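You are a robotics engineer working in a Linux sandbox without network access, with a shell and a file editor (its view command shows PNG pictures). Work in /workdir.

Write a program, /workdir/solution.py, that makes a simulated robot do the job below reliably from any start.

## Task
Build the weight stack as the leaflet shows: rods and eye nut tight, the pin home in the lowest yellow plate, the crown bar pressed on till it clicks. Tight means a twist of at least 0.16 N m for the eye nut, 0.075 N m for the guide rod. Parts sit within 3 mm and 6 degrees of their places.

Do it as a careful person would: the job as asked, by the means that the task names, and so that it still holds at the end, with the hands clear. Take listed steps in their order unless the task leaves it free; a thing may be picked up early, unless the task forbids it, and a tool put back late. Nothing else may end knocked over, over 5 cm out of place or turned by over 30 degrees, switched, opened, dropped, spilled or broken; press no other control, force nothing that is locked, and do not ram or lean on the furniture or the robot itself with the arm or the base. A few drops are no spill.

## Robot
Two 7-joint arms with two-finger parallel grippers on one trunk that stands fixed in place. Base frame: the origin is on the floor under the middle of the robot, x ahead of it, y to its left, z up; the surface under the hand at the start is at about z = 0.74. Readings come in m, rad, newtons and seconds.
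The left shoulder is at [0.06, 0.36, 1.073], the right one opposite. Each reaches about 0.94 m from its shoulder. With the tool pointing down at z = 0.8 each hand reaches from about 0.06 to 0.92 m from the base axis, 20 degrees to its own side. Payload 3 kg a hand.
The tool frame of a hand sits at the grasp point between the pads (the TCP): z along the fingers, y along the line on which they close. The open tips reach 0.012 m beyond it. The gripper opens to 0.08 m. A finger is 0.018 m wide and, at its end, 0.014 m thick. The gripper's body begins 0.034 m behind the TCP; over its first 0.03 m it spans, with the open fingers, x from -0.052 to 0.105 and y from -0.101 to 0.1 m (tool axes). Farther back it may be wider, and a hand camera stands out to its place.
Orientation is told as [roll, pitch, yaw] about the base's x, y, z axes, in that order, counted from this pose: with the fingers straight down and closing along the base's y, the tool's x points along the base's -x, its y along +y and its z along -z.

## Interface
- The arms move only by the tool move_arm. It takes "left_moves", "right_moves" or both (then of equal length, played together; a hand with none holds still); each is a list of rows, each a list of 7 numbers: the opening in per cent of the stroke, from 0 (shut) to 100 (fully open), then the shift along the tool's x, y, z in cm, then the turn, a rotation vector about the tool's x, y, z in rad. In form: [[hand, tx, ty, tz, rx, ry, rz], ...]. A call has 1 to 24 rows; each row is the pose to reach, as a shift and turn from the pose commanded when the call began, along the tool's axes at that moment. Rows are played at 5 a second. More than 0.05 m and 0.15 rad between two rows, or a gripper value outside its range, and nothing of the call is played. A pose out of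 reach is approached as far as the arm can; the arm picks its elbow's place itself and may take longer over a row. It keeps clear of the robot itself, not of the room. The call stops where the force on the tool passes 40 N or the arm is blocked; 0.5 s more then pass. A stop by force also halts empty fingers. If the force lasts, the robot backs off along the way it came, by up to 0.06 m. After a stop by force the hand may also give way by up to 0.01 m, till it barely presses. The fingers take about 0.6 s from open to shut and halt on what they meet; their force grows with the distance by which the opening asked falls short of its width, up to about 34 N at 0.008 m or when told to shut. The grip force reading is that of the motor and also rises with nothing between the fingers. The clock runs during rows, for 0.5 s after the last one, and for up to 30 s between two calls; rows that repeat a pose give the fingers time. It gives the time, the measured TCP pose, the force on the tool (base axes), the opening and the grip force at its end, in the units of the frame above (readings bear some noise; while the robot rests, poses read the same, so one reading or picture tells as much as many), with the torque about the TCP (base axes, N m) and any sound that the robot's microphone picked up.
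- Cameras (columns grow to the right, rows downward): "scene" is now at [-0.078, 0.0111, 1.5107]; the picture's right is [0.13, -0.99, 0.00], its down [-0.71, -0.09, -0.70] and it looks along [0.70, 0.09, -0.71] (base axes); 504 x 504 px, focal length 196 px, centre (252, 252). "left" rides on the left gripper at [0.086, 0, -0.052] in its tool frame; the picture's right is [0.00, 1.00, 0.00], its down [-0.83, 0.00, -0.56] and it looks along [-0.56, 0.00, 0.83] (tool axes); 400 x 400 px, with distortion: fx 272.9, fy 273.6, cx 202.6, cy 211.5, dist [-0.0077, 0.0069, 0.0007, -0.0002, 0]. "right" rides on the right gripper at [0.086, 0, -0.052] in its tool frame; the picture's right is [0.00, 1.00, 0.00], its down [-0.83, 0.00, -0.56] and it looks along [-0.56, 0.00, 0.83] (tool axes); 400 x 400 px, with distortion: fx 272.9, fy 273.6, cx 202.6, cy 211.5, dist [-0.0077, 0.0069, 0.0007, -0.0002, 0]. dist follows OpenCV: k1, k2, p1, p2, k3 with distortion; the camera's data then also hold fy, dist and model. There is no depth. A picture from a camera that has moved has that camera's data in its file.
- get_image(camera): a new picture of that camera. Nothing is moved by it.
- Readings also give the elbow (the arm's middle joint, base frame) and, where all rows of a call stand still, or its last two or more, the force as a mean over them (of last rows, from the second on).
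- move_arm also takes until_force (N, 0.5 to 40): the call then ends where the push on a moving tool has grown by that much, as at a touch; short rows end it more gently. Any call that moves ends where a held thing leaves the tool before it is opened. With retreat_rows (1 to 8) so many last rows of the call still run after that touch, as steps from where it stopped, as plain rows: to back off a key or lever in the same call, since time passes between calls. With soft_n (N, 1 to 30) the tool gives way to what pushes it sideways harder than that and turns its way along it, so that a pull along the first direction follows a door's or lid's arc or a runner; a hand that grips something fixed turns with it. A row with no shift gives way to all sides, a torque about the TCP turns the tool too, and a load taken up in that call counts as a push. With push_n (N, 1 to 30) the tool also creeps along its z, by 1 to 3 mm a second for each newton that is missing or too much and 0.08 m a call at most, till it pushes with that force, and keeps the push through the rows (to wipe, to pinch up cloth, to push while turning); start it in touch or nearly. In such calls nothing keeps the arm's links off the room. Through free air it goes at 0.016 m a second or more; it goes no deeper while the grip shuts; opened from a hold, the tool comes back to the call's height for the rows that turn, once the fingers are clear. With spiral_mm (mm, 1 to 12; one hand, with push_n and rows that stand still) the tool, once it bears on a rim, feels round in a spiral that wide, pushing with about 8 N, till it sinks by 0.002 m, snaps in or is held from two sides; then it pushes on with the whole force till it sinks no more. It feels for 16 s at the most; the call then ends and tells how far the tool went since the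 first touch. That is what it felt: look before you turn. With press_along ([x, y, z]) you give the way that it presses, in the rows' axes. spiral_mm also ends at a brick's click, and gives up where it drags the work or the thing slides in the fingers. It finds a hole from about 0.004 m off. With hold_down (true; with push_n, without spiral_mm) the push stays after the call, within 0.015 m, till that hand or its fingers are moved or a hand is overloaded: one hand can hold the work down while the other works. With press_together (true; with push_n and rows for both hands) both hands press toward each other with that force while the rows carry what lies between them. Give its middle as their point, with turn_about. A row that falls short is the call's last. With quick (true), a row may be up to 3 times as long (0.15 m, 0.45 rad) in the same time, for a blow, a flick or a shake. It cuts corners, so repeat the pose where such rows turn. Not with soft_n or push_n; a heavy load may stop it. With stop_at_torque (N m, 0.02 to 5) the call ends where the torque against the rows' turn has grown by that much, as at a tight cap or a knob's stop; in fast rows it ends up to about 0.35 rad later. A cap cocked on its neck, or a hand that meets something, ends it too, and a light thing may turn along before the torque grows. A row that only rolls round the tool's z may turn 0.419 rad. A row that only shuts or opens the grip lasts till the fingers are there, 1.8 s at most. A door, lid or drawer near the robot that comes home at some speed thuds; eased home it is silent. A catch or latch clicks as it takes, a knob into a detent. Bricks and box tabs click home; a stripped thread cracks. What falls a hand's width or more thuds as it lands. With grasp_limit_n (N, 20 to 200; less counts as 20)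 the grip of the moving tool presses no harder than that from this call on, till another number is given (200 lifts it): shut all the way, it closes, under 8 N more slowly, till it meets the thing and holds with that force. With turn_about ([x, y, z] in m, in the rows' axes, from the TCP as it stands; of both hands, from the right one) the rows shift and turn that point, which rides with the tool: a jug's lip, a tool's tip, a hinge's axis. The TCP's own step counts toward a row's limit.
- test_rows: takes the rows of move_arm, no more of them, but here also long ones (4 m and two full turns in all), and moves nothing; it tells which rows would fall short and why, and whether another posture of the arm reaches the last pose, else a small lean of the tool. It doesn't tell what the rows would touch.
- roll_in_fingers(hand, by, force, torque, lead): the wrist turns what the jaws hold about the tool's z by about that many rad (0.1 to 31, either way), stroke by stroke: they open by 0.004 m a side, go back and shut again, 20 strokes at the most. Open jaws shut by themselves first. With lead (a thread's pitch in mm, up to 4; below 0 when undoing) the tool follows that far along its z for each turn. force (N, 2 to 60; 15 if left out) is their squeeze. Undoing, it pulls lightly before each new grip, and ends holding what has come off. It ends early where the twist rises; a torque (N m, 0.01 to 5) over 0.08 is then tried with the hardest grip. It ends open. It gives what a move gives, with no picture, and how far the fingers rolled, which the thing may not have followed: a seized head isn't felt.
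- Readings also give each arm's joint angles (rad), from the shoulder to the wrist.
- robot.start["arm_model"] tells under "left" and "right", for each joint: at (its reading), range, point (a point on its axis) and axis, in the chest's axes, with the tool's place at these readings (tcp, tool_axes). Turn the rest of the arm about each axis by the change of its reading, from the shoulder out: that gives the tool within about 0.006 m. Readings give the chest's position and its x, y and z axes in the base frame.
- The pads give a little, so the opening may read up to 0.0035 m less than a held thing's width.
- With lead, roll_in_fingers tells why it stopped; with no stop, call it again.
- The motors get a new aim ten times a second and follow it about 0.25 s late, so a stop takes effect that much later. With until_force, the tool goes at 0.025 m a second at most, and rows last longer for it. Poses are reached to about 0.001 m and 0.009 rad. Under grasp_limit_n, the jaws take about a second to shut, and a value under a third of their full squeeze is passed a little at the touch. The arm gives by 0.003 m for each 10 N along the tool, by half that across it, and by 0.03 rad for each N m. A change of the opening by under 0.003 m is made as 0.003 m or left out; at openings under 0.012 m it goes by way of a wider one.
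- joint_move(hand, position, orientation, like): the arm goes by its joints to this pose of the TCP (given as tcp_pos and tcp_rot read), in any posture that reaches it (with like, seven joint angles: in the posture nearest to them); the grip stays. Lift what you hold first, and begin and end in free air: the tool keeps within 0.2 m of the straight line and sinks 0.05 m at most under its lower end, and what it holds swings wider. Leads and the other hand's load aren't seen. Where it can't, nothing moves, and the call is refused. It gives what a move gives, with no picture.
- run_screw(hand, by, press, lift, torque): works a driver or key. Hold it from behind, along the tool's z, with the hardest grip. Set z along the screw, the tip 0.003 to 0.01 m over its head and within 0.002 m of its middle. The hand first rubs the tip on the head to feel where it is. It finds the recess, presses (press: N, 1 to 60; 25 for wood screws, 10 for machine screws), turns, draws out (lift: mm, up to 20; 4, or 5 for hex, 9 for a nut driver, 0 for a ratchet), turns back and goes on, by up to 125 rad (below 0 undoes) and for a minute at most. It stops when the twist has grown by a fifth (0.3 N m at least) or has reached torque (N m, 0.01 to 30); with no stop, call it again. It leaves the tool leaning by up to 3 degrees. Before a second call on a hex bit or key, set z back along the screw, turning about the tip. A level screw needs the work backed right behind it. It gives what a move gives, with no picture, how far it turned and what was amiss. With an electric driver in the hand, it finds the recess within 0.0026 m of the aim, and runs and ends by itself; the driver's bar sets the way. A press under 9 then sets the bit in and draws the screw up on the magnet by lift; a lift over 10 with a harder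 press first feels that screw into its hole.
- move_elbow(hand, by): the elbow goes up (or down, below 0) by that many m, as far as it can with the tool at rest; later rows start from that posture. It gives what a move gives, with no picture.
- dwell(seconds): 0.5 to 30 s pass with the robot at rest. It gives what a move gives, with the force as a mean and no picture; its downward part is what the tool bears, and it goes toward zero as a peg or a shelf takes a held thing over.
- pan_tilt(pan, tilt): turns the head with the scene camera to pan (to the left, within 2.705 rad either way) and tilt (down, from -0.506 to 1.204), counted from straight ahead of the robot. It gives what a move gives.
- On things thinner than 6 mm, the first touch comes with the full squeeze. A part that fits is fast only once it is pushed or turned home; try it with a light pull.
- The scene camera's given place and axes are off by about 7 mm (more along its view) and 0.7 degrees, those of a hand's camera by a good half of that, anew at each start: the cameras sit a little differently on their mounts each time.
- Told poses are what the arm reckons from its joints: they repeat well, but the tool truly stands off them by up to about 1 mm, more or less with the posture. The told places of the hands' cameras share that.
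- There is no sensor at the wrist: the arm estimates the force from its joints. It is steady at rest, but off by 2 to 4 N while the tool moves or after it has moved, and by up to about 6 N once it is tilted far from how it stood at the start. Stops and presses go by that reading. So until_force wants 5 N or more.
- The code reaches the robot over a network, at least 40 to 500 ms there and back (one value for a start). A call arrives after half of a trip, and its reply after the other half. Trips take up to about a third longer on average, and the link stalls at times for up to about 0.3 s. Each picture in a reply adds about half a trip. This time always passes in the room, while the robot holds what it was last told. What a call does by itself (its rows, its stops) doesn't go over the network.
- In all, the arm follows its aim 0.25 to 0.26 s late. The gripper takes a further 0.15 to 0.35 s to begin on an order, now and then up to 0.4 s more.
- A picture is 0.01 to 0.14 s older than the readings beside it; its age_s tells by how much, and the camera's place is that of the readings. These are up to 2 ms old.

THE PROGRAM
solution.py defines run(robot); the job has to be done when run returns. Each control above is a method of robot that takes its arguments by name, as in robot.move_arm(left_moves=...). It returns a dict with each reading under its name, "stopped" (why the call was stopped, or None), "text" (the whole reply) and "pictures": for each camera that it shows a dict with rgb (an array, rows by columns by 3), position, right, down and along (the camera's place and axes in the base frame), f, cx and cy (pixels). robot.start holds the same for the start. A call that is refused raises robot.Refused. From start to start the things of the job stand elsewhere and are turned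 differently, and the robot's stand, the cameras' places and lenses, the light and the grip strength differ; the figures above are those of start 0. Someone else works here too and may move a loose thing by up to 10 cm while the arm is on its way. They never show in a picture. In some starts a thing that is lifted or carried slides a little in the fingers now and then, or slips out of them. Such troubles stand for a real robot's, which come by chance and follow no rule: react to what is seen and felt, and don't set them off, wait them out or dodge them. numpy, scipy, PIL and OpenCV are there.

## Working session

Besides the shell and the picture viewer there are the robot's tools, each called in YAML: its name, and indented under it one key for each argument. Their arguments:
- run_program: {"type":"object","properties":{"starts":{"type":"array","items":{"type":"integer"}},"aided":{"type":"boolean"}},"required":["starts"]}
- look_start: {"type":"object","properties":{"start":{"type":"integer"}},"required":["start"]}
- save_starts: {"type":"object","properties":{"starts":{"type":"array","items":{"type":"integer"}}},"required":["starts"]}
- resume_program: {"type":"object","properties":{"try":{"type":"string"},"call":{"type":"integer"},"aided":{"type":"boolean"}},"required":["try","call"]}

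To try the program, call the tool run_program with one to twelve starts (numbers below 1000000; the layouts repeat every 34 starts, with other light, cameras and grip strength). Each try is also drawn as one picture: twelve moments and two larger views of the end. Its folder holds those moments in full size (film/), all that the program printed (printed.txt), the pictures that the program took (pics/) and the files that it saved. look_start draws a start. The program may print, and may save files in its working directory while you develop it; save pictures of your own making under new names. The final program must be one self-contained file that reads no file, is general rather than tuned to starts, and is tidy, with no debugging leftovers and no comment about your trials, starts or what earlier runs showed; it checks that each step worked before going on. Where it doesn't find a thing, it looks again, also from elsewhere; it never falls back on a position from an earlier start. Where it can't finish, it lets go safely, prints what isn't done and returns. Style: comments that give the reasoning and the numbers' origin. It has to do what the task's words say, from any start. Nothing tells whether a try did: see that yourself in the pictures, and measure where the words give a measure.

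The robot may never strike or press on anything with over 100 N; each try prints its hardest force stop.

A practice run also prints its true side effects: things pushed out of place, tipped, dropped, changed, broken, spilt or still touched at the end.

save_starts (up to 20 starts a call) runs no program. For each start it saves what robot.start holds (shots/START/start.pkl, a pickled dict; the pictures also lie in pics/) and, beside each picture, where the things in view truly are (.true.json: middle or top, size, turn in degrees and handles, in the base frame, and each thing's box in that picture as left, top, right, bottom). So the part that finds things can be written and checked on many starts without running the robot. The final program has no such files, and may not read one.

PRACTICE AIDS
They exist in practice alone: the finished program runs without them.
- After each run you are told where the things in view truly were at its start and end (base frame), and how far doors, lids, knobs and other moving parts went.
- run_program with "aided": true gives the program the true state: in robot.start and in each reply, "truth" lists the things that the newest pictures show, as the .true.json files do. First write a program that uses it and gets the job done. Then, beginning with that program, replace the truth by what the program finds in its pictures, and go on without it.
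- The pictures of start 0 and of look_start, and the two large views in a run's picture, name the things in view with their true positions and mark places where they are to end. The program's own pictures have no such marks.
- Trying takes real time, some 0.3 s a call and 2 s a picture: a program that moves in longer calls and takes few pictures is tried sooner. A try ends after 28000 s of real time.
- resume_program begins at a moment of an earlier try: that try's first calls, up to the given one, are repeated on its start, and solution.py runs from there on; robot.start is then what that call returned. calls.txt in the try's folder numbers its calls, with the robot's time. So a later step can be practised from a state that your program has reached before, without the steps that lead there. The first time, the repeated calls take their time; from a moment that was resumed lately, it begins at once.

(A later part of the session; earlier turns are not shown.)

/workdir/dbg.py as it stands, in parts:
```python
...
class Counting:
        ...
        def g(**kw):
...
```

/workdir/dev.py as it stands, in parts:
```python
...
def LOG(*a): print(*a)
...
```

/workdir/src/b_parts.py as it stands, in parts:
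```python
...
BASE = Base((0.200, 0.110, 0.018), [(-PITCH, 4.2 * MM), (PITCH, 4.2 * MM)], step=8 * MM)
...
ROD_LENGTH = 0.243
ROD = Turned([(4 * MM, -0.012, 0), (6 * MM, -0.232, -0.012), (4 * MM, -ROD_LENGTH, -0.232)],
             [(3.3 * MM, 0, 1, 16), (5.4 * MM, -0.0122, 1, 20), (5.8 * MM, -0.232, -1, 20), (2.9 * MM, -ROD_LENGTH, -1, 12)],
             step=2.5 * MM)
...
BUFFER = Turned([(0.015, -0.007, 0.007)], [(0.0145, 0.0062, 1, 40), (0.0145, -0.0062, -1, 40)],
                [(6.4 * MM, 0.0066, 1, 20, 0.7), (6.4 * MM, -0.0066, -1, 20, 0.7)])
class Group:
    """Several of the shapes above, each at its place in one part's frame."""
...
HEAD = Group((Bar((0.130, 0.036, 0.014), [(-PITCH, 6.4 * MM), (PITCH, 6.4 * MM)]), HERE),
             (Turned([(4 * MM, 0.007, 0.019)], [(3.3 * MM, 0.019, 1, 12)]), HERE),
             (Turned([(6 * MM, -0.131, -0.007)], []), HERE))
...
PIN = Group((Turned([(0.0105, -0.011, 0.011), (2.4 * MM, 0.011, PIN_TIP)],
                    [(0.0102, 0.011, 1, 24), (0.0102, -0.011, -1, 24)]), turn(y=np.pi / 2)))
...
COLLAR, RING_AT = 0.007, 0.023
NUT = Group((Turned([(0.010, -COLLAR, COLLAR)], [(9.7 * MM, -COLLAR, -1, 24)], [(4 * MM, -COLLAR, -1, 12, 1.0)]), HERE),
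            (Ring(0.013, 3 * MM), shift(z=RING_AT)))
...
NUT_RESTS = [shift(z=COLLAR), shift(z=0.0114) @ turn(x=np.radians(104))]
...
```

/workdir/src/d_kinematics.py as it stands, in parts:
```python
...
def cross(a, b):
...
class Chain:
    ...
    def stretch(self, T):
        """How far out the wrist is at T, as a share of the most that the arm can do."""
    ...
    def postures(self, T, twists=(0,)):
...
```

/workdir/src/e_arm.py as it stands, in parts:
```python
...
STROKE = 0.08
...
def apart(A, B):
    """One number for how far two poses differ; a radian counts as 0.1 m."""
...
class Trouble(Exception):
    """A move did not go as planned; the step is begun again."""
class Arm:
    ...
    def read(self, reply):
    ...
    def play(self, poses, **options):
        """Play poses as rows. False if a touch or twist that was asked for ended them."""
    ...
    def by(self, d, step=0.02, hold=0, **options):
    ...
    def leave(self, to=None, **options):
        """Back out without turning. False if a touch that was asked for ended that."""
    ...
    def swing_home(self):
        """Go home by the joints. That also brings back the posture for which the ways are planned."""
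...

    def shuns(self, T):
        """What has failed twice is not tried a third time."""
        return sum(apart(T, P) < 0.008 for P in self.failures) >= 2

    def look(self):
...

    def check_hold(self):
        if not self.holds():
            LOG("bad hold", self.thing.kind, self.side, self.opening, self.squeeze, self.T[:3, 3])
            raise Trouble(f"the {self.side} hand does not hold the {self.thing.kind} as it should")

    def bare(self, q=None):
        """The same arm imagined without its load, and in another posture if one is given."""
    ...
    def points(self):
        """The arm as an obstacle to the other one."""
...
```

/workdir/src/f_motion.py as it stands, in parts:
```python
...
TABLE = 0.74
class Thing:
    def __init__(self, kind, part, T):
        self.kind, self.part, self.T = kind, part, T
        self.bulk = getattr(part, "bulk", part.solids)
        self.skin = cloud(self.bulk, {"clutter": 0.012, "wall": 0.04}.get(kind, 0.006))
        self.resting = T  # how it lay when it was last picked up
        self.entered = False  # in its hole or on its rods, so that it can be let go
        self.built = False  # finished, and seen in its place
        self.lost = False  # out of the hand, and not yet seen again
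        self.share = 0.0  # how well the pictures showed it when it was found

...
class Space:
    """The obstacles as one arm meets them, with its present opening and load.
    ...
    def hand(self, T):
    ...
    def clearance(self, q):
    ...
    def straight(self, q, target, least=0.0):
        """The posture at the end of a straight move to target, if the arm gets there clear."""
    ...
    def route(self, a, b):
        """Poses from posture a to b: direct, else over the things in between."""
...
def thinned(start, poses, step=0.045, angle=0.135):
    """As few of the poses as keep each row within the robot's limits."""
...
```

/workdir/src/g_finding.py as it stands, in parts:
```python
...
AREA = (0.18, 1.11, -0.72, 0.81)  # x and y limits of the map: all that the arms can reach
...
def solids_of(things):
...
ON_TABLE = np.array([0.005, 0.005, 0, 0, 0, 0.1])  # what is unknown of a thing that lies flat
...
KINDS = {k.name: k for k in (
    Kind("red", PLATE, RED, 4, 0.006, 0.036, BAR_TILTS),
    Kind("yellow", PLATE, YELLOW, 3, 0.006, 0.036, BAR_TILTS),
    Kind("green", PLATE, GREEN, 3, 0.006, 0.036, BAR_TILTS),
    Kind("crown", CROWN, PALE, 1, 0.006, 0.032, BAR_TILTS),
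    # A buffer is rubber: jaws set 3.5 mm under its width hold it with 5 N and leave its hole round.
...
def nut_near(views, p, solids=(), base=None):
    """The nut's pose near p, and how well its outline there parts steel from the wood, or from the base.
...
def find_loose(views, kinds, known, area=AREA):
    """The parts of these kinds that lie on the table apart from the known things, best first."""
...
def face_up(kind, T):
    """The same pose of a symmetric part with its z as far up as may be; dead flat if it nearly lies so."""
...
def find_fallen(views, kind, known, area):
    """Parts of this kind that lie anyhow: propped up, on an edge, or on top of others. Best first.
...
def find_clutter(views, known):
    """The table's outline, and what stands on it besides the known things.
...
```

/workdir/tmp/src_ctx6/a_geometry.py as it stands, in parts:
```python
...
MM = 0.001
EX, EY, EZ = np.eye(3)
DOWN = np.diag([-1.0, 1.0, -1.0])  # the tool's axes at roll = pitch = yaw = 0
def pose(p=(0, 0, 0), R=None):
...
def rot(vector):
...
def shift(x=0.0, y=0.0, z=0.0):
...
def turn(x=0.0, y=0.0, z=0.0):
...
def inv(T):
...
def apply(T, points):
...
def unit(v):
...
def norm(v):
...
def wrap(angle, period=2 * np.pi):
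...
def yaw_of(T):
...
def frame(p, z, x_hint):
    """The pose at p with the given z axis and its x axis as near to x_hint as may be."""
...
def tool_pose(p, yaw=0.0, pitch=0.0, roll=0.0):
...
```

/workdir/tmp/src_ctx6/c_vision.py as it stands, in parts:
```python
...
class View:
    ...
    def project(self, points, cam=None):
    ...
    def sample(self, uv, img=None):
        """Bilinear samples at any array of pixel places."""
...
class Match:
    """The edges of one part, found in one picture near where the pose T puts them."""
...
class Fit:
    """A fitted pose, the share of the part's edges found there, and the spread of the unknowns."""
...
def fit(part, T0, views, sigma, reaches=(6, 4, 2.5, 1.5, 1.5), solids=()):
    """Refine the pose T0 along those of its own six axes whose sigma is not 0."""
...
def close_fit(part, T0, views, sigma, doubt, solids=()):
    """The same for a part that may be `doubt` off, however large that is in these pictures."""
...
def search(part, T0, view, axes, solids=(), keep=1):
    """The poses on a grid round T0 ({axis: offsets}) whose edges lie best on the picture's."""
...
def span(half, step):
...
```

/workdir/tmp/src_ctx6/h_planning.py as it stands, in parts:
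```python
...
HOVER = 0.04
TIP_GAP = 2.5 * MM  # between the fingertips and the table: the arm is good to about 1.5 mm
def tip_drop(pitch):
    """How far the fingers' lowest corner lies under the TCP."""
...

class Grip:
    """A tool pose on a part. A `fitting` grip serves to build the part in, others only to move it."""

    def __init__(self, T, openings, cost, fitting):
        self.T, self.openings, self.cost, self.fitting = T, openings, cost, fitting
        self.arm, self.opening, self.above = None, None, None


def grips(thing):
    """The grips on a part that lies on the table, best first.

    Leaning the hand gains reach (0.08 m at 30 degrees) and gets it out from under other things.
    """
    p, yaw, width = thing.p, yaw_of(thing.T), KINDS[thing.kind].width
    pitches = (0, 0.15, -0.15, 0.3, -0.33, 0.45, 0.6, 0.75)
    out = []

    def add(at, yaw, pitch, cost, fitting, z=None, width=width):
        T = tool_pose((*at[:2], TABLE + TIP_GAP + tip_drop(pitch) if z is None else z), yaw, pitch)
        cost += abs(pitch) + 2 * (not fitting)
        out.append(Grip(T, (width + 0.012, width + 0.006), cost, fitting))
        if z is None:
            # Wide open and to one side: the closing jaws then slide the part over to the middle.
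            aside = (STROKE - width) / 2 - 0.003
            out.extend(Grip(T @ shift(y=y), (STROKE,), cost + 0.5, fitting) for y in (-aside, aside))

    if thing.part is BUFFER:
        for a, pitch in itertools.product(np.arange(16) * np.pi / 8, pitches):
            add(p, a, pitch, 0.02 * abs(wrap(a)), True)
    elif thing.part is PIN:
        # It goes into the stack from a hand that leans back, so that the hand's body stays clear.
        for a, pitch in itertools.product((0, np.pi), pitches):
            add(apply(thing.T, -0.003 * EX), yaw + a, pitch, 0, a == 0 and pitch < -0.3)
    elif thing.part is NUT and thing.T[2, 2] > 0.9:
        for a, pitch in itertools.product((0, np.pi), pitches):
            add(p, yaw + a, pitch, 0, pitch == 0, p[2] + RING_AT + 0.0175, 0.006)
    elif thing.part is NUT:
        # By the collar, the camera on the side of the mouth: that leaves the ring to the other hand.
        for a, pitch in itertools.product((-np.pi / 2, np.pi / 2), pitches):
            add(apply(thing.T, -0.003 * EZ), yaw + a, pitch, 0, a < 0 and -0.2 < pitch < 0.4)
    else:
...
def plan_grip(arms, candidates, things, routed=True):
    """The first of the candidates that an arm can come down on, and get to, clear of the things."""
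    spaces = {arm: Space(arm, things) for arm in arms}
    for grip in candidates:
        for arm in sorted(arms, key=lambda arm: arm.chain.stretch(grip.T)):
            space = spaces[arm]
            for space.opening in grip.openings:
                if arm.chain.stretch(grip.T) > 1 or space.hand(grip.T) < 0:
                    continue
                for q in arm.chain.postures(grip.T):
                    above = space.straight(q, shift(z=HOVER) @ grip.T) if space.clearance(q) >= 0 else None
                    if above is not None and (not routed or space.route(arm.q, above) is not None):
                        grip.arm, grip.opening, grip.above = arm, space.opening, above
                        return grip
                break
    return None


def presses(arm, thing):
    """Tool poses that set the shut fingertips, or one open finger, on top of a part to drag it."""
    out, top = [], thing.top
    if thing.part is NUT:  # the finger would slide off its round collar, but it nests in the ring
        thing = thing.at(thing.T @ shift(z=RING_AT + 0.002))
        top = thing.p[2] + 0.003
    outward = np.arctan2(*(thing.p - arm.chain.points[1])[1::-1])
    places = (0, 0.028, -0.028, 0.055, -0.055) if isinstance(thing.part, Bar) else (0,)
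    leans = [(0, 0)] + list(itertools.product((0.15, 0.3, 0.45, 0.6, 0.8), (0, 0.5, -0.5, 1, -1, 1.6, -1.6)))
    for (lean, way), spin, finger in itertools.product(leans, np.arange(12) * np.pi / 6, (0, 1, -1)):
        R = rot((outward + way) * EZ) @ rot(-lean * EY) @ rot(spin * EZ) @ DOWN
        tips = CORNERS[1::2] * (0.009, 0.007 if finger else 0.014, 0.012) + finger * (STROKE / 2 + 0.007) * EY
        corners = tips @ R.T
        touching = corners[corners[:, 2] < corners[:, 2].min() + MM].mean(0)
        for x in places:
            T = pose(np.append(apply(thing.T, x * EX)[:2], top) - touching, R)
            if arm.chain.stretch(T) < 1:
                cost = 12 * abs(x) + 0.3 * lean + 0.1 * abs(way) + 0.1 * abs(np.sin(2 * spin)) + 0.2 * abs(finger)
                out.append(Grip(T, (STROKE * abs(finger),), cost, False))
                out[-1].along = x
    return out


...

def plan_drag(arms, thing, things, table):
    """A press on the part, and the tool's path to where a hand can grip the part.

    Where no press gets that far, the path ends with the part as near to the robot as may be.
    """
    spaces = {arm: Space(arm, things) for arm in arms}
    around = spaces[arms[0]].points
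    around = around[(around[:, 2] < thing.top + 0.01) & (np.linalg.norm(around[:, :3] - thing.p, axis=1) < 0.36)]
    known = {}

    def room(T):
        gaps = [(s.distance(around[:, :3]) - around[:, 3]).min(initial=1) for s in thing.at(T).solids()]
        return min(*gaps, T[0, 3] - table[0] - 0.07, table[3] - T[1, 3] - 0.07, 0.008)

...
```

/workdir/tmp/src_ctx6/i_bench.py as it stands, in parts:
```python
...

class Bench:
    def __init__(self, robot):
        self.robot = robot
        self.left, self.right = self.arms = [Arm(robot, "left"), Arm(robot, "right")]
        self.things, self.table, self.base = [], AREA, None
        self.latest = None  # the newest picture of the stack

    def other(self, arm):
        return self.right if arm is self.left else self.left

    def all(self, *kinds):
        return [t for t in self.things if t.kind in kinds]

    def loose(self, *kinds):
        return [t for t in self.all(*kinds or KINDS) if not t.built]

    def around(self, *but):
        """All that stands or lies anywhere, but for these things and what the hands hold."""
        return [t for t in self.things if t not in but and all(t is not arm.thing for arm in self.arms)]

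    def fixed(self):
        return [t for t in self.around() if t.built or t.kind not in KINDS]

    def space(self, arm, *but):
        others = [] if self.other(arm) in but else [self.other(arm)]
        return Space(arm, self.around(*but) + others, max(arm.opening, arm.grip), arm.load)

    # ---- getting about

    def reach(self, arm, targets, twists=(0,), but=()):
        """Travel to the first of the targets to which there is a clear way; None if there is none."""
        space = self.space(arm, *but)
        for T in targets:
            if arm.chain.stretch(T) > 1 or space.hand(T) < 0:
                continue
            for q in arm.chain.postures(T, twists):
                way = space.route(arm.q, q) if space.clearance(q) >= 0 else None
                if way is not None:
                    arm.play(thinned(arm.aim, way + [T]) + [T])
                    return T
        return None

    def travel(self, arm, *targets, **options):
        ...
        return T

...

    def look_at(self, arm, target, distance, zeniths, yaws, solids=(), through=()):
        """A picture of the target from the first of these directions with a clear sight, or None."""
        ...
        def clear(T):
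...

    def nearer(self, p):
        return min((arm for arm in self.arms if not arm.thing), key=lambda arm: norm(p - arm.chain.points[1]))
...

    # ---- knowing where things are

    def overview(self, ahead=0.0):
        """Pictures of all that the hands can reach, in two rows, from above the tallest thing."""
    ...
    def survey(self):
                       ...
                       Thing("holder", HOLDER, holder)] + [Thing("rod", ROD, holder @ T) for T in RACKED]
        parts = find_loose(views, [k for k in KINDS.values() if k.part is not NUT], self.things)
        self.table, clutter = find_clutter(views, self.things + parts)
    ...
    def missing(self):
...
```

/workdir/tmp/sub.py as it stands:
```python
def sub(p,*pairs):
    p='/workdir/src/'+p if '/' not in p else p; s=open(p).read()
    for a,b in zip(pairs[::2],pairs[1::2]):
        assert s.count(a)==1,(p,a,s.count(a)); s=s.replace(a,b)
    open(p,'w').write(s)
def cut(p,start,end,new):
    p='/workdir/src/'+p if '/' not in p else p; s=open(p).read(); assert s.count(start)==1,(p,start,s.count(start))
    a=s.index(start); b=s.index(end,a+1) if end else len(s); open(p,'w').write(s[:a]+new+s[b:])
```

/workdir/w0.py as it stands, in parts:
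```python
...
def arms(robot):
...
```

```bash
cd /workdir; cat > tmp/e1.py <<'EOF'
exec(open('tmp/sub.py').read())
cut('h_planning.py','class Grip:','def presses(','''class Grip:
    """A tool pose on a part. A `fitting` grip serves to build the part in, others only to move it."""

    def __init__(self, T, openings, cost, fitting, up=EZ):
        self.T, self.openings, self.cost, self.fitting = T, openings, cost, fitting
        self.hover = pose(HOVER * up)  # from the grip to where the hand waits over it
        self.arm, self.opening, self.above = None, None, None


def ground_of(thing):
    """The frame, z up, of the surface on which a part lies, under the place where it is gripped."""
    if thing.part is NUT:
        return thing.T @ inv(NUT_RESTS[int(thing.T[2, 2] < 0.9)])
    if thing.part in (ROD, HEAD):  # the rod's middle, or the stem close by the head plate
        axis = thing.T[:3, 2]
        return frame(thing.p - axis * (0.032 if thing.part is HEAD else ROD_LENGTH / 2), EZ - axis[2] * axis, axis) @ shift(z=-0.006)
    return thing.T @ shift(z=-KINDS[thing.kind].height)


def top_grips(thing):
    """The grips from above on an upright rod, head plate or nut."""
    # 24 mm down one rod the hand's body still clears the top of the other one in the holder.
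    heights, opening, count = {ROD: ((-0.024,), 0.035, 8), HEAD: ((0.004, 0.009), 0.05, 2), NUT: ((RING_AT + 0.0175,), 0.018, 2)}[thing.part]
    return sorted((Grip(thing.T @ pose(z * EZ, rot(a * EZ) @ DOWN), (opening,), abs(np.sin(a)) + abs(z), True)
                   for z in heights for a in np.arange(count) * 2 * np.pi / count), key=lambda g: g.cost)


def grips(thing):
    """The grips on a loose part, best first.

    Leaning the hand gains reach (0.08 m at 30 degrees) and gets it out from under other things.
    """
    if thing.standing or thing.upended:
        return top_grips(thing) if thing.standing else []
    ground, width = ground_of(thing), KINDS[thing.kind].width
    pitches = (0, 0.15, -0.15, 0.3, -0.33, 0.45, 0.6, 0.75)
    out = []

    def add(x, y, yaw, pitch, cost, fitting, z=None, width=width):
        cost += abs(pitch) + 2 * (not fitting)
        for higher in (0, 0.003) if thing.askew else (0,):
            T = ground @ tool_pose((x, y, higher + (z or TIP_GAP + tip_drop(pitch))), yaw, pitch)
            out.append(Grip(T, (width + 0.012, width + 0.006), cost + 100 * higher, fitting, ground[:3, 2]))
        if z is None and not thing.askew:
            # Wide open and to one side: the closing jaws then slide the part over to the middle.
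            aside = (STROKE - width) / 2 - 0.003
            out.extend(Grip(T @ shift(y=y), (STROKE,), cost + 0.5, fitting) for y in (-aside, aside))

    for a, pitch in itertools.product((0, np.pi), pitches):
        if thing.part is BUFFER:
            for b in np.arange(8) * np.pi / 8:
                add(0, 0, a + b, pitch, 0.02 * abs(wrap(a + b + yaw_of(ground))), True)
        elif thing.part is PIN:
            # It goes into the stack from a hand that leans back, so that the hand's body stays clear.
            add(-0.003, 0, a, pitch, 0, a == 0 and pitch < -0.3)
        elif thing.part is NUT and thing.T[2, 2] > 0.9:
            add(0, 0, a, pitch, 0, pitch == 0, COLLAR + RING_AT + 0.0175, 0.006)
        elif thing.part is NUT:
            # By the collar, the camera on the side of the mouth: that leaves the ring to the other hand.
            add(0, 0.003, a - np.pi / 2, pitch, 0, a == 0 and -0.2 < pitch < 0.4)
        elif thing.part is ROD:
            for x in (0, 0.02, -0.02, -0.04, 0.04, 0.07, -0.07):
                add(x, 0, a, pitch, 12 * abs(x), -0.05 < x < 0.03 and abs(pitch) < 0.4)
        elif thing.part is HEAD:
            # Leaning toward the stem's end, the hand leaves the plate's edge to the other one.
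            for x in (0, -0.005):
                add(x, 0, a, pitch, 12 * abs(x) - 2 * abs(pitch), a == 0 and 0.1 < pitch < 0.4)
        else:
            for x in (0, 0.02, -0.02, 0.035, -0.035, 0.052, -0.052):
                add(x, 0, a, pitch, 12 * abs(x), x == 0 and abs(pitch) < 0.2)
    return sorted(out, key=lambda g: g.cost)


def plan_grip(arms, candidates, things, routed=True, least=0.0):
    """The first of the candidates that an arm can come down on, and get to from its home, clear of the things."""
    spaces = {arm: Space(arm, things + [arm.mate]) for arm in arms}
    for grip in candidates:
        for arm in sorted(arms, key=lambda arm: arm.chain.stretch(grip.T)):
            space = spaces[arm]
            if arm.chain.stretch(grip.T) > 1 or arm.shuns(grip.T) or arm.shuns(grip.hover @ grip.T):
                continue
            for space.opening in grip.openings:
                if space.hand(grip.T) < least:
                    continue
                for q in arm.chain.postures(grip.T):
                    above = space.straight(q, grip.hover @ grip.T, least) if space.clearance(q) >= least else None
                    if above is not None and space.clearance(above) >= 0 and (not routed or space.route(arm.home_posture, above)):
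                        grip.arm, grip.opening, grip.above = arm, space.opening, above
                        return grip
                break
    return None


''')
sub('h_planning.py',
'''def plan_drag(arms, thing, things, table):
    """A press on the part, and the tool's path to where a hand can grip the part.
''','''def plan_drag(arms, thing, things, area):
    """A press on the part, and the tool's path to where a hand can grip the part.
''',
'''    spaces = {arm: Space(arm, things) for arm in arms}
    around = spaces[arms[0]].points
    around = around[(around[:, 2] < thing.top + 0.01) & (np.linalg.norm(around[:, :3] - thing.p, axis=1) < 0.36)]
''','''    if thing.askew:
        return None
    spaces = {arm: Space(arm, things + [arm.mate]) for arm in arms}
    around = spaces[arms[0]].points
    around = around[(around[:, 2] < thing.top + 0.01) & (np.linalg.norm(around[:, :3] - thing.p, axis=1) < 0.36)]
''',
'return min(*gaps, T[0, 3] - table[0] - 0.07, table[3] - T[1, 3] - 0.07, 0.008)',
'return min(*gaps, T[0, 3] - area[0] - 0.05, area[1] - T[0, 3] - 0.05, T[1, 3] - area[2], area[3] - T[1, 3] - 0.05, 0.008)')
sub('f_motion.py',
'        self.lost = False  # out of the hand, and not yet seen again\n',
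'        self.lost = None  # where it left the hand, as long as it has not been seen again\n')
sub('e_arm.py','''    def shuns(self, T):
        """What has failed twice is not tried a third time."""
        return sum(apart(T, P) < 0.008 for P in self.failures) >= 2
''','''    def shuns(self, T):
        """Where the arm has met something that it did not foresee, it does not go again."""
        return any(apart(T, P) < 0.008 for P in self.failures)
''','''    def check_hold(self):''','''    def holds_upright(self):
        """Whether the part hangs from the hand as it is to stand in the stack."""
        return self.held[2, 2] < -0.7

    def check_hold(self):''')

cut('i_bench.py','class Bench:','    def look_at(','''class Bench:
    def __init__(self, robot):
        self.left, self.right = self.arms = [Arm(robot, "left"), Arm(robot, "right")]
        for arm in self.arms:
            arm.mate = self.other(arm).bare(self.other(arm).home_posture)
        self.things, self.base = [], None
        self.kit = AREA  # this kit's share of the table
        self.vacant = []  # places where a close look did not show the part that was thought to be there

    def other(self, arm):
        return self.right if arm is self.left else self.left

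    def all(self, *kinds):
        return [t for t in self.things if t.kind in kinds]

    def built(self, *kinds):
        return [t for t in self.all(*kinds or KINDS) if t.built]

    def around(self, *but):
        """All that is known to stand or lie anywhere, but for these things and what the hands hold."""
        gone = [*but, self.left.thing, self.right.thing]
        return [t for t in self.things if t not in gone and (t.lost is None or t.standing)]

    def loose(self, *kinds):
        return [t for t in self.around() if t.kind in (kinds or KINDS) and not t.entered]

    def lying(self):
        """The loose parts that are in no fixture, so that a hand may move them out of the way."""
        return [t for t in self.loose() if not t.standing]

    def fixed(self):
        lying = self.lying()
        return [t for t in self.around() if t not in lying]

    def space(self, arm, *but):
        return Space(arm, self.around(*but) + [self.other(arm)], max(arm.opening, arm.grip), arm.load)

    # ---- getting about

    def follow(self, arm, way, T):
        try:
            arm.play(thinned(arm.aim, way + [T]) + [T])
        except Trouble:
            if "left the tool" not in arm.text:
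                arm.failures.append(T)
            raise

    def reach(self, arm, targets, twists=(0,)):
        """Travel to the first of the targets to which there is a clear way; None if there is none."""
        space = self.space(arm)
        for T in targets:
            if arm.shuns(T) or arm.chain.stretch(T) > 1 or space.hand(T) < 0:
                continue
            for q in (q for q in arm.chain.postures(T, twists) if space.clearance(q) >= 0):
                way = space.route(arm.q, q)
                if way is None and space.route(arm.home_posture, q):
                    self.park(arm)
                    way = space.route(arm.q, q)
                if way is not None:
                    self.follow(arm, way, T)
                    return T
        return None

    def travel(self, arm, *targets, **options):
        T = self.reach(arm, targets, **options)
        if T is None:
            raise Trouble(f"no clear way for the {arm.side} arm")
        return T

    def back_off(self, arm):
        """Get the arm out of a corner, feeling its way, by the straight move that leaves it the most room."""
        space, back = self.space(arm), -arm.aim[:3, 2]
        inward = unit((arm.chain.points[1] - arm.aim[:3, 3]) * (1, 1, 0))
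        ways = unit([back, EZ, inward, back + EZ, inward + EZ, cross(EZ, inward), cross(inward, EZ)])
        now, moves = min(0, space.clearance(arm.q)), []
        for length, way in itertools.product((0.05, 0.12), ways):
            q = space.straight(arm.q, pose(length * way) @ arm.T, now - 0.004)
            if q is not None:
                moves.append((bool(space.route(q, arm.home_posture)), space.clearance(q), length * way))
        LOG("back off", arm.side, now, [m[:2] for m in moves])
        arm.by(max(moves, key=lambda m: m[:2])[2] if moves else 0.03 * back, until_force=12)

    def park(self, *arms):
        for arm in arms:
            arm.leave()
            for _ in range(4):
                if apart(arm.aim, arm.home) < 0.01:
                    break
                way = self.space(arm).route(arm.q, arm.home_posture)
                self.follow(arm, way, arm.home) if way else self.back_off(arm)
            else:
                raise Trouble(f"the {arm.side} arm finds no way home")
            # The robot picks its elbow's place itself, and over many moves that wanders off.
            if np.abs(arm.q - arm.home_posture).max() > 0.25 and not (arm.thing and arm.thing.part in (ROD, HEAD)):
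                arm.swing_home()

''')
cut('i_bench.py','    def nearer(self, p):','    # ---- knowing','''    def free_arms(self, p):
        """The arms whose hands are empty, the nearer to p first."""
        return sorted((arm for arm in self.arms if not arm.thing), key=lambda arm: norm(p - arm.chain.points[1]))

    def look_round(self, p, distance, count):
        """Pictures of the place p from a few sides."""
        views = []
        for arm in self.free_arms(p):
            outward = np.arctan2(*(p - arm.chain.points[1])[1::-1])
            for turns in ((0, 0.3, -0.3), (-0.9, -1.3, -0.6), (0.9, 1.3, 0.6)):
                if len(views) < count:
                    self.park(self.other(arm))
                    view = self.look_at(arm, p, distance, (0.55, 0.3, 0.8), outward + np.array(turns))
                    views += [view] if view else []
        return views

''')
cut('i_bench.py','        parts = find_loose(views, [k for k',None,'''        parts = find_loose(views, [k for k in KINDS.values() if k.part not in (NUT, ROD, HEAD)], self.things)
        table, clutter = find_clutter(views, self.things + parts)
        self.things += parts + clutter
        # The kit's own share of the table ends a little beyond its two fixtures.
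        self.kit = (table[0] + 0.02, table[1] - 0.06, stand[1, 3] - 0.13, table[3] - 0.02)
        self.things += find_loose(views, [KINDS["nut"]], self.things, self.kit)

    def restock(self, views, area, kinds):
        """Take on what the pictures show of the parts that are missing."""
        area = (max(area[0], self.kit[0] - 0.02), min(area[1], self.kit[1] + 0.04),
                max(area[2], self.kit[2] - 0.1), min(area[3], self.kit[3] + 0.02))
        for kind in (KINDS[k] for k in kinds if len(self.all(k)) < KINDS[k].count):
            known, wanted, new = self.around(), kind.count - len(self.all(kind.name)), []
            found = [] if kind.part in (ROD, HEAD) else find_loose(views, [kind], known, area)
            # A part that shows few of its edges as if it lay flat may well lie otherwise.
            sure = [t for t in found if t.share > (0.45 if kind.part is NUT else 0.8)]
            if len(sure) < wanted:
                found += find_fallen(views, kind, known + sure, area)
            for t in sorted(found, key=lambda t: (t not in sure, -t.share)):
                phantom = sum(k is kind and norm(p - t.p) < 0.015 for k, p in self.vacant) > 1
                middles = [u.points()[:, :3].mean(0) for u in [t] + new]
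                if len(new) < wanted and not phantom and all(norm(m - middles[0]) > 0.025 for m in middles[1:]):
                    LOG("found", t.kind, t.share, t.p, t.T[2, :3])
                    new.append(t)
            self.things += new
            for rod in new if kind.part is ROD else []:
                self.find_stud(rod)

    def resurvey(self, aside=0.0):
        """Forget where the loose parts lay, and find them afresh."""
        views, lying = self.overview(aside), self.lying()
        self.things = [t for t in self.things if t not in lying]
        self.restock(views, AREA, KINDS)

    def find_stud(self, rod):
        """Both ends of a rod are 8 mm thick, but the thread is dull: half as bright as the shaft, the spigot all of it."""
        shines = []
        for end, inward in ((0, -1), (-ROD_LENGTH, 1)):
            views = self.look_round(apply(rod.T, end * EZ), 0.14, 2)
            T = close_fit(ROD, rod.T, views, KINDS["rod"].unknown_askew, 0.003).T if views else rod.T

            def brightness(view, a, b):
                aside = unit(cross(T[:3, 2], view.eye - rod.p))
                axis = apply(T, np.outer(end + inward * np.linspace(a, b, 8), EZ))
                return view.sample(view.project(axis[:, None] + np.outer(span(0.002, 0.001), aside))).mean()

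            shines.append(np.mean([brightness(v, 0.003, 0.009) / brightness(v, 0.016, 0.028) for v in views] or [0.78]))
        LOG("stud", shines)
        if shines[0] < shines[1]:
            rod.T = rod.T @ shift(z=-ROD_LENGTH) @ turn(x=np.pi)

    def still_stands(self, thing):
        """Whether a rod or the head plate has dropped back to where it was taken from."""
        views, solids = self.look_round(thing.p - 0.04 * EZ, 0.24, 2), solids_of(self.around(thing))
        turns = np.arange(12) * np.pi / 12 if thing.part is HEAD else [0]
        fits = [close_fit(thing.part, thing.T @ turn(z=a), views, (0.003, 0.003, 0.003, 0.02, 0.02, 0.1 * (thing.part is HEAD)), 0.005, solids)
                for a in turns if views]
        f = max(fits, key=lambda f: f.share, default=Fit(None))
        LOG("still stands", thing.kind, f.share)
        thing.T = f.T if f.share > 0.55 else thing.T
        return f.share > 0.55

    def seek(self, thing):
        """The part is not where it was: look round that place, then over the whole table."""
        p = np.append((thing.p if thing.lost is None else thing.lost)[:2], TABLE)
        stands = thing.standing and not thing.built and self.still_stands(thing)
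        views = [] if stands else self.look_round(p, 0.3, 3)
        thing.lost = None
        if not stands:
            self.things.remove(thing)
            count, far = len(self.all(thing.kind)), 0.3 if thing.part is ROD else 0.2
            self.restock(views, (p[0] - far, p[0] + far, p[1] - far, p[1] + far), [thing.kind])
            if len(self.all(thing.kind)) == count:
                self.resurvey()

    def confirm(self, thing, views):
        """Put the part's pose right from near pictures; False if they do not show it there."""
        solids, kind = solids_of(t for t in self.around(thing) if norm(t.p - thing.p) < 0.3), KINDS[thing.kind]
        if thing.part is NUT:
            f = nut_near(views, apply(thing.T, 0.015 * EZ), solids, self.base if thing.askew else None)
        elif thing.askew:
            middle = pose(thing.skin[:, :3].mean(0))
            f = close_fit(Group((thing.part, inv(middle))), thing.T @ middle, views, kind.unknown_askew, 0.004, solids)
            f.T = face_up(kind, f.T @ inv(middle))
        else:
            T = search(thing.part, thing.T, views[0], {0: span(0.005, MM), 1: span(0.005, MM)}, solids)[0]
            f = max((close_fit(thing.part, P, views, kind.unknown, 0.002, solids) for P in (thing.T, T)), key=lambda f: f.share)
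        LOG("confirm", thing.kind, f.share, (f.T[:3, 3] - thing.p) * 1000)
        latest = Match(thing.part, f.T, views[-1], 1.5, solids)
        if f.share < (0.4 if thing.part in (NUT, ROD, HEAD) else 0.5) or latest.hits < 0.25 * latest.total:
            self.vacant.append((kind, thing.p))
            return False
        thing.T = f.T
        return True

    def follow_base(self):
        """The base plate lies loose. If it has been pushed, all that is on it has gone with it."""
        views = self.look_round(self.base.p, 0.28, 2)
        on_it = [t for t in self.things if t.entered]
        solids = solids_of(self.around(self.base))
        grid = {0: span(0.012, 0.0015), 1: span(0.012, 0.0015), 5: span(0.09, 0.015)}
        starts = [self.base.T] + [search(BASE, self.base.T, v, grid, solids)[0] for v in views]
        f = max((fit(BASE, T, views, ON_TABLE, (3, 2, 1.5), solids) for T in starts), key=lambda f: f.share)
        LOG("follow base", f.share, (f.T[:3, 3] - self.base.p) * 1000, yaw_of(f.T) - yaw_of(self.base.T))
        if f.share > 0.6 and apart(f.T, self.base.T) > 0.0012:
            moved = f.T @ inv(self.base.T)
            for thing in on_it + [self.base]:
                thing.T = moved @ thing.T
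''')
EOF
python3 tmp/e1.py && python3 -c "exec(open('dev.py').read())" && echo ok
```

```text
ok
```

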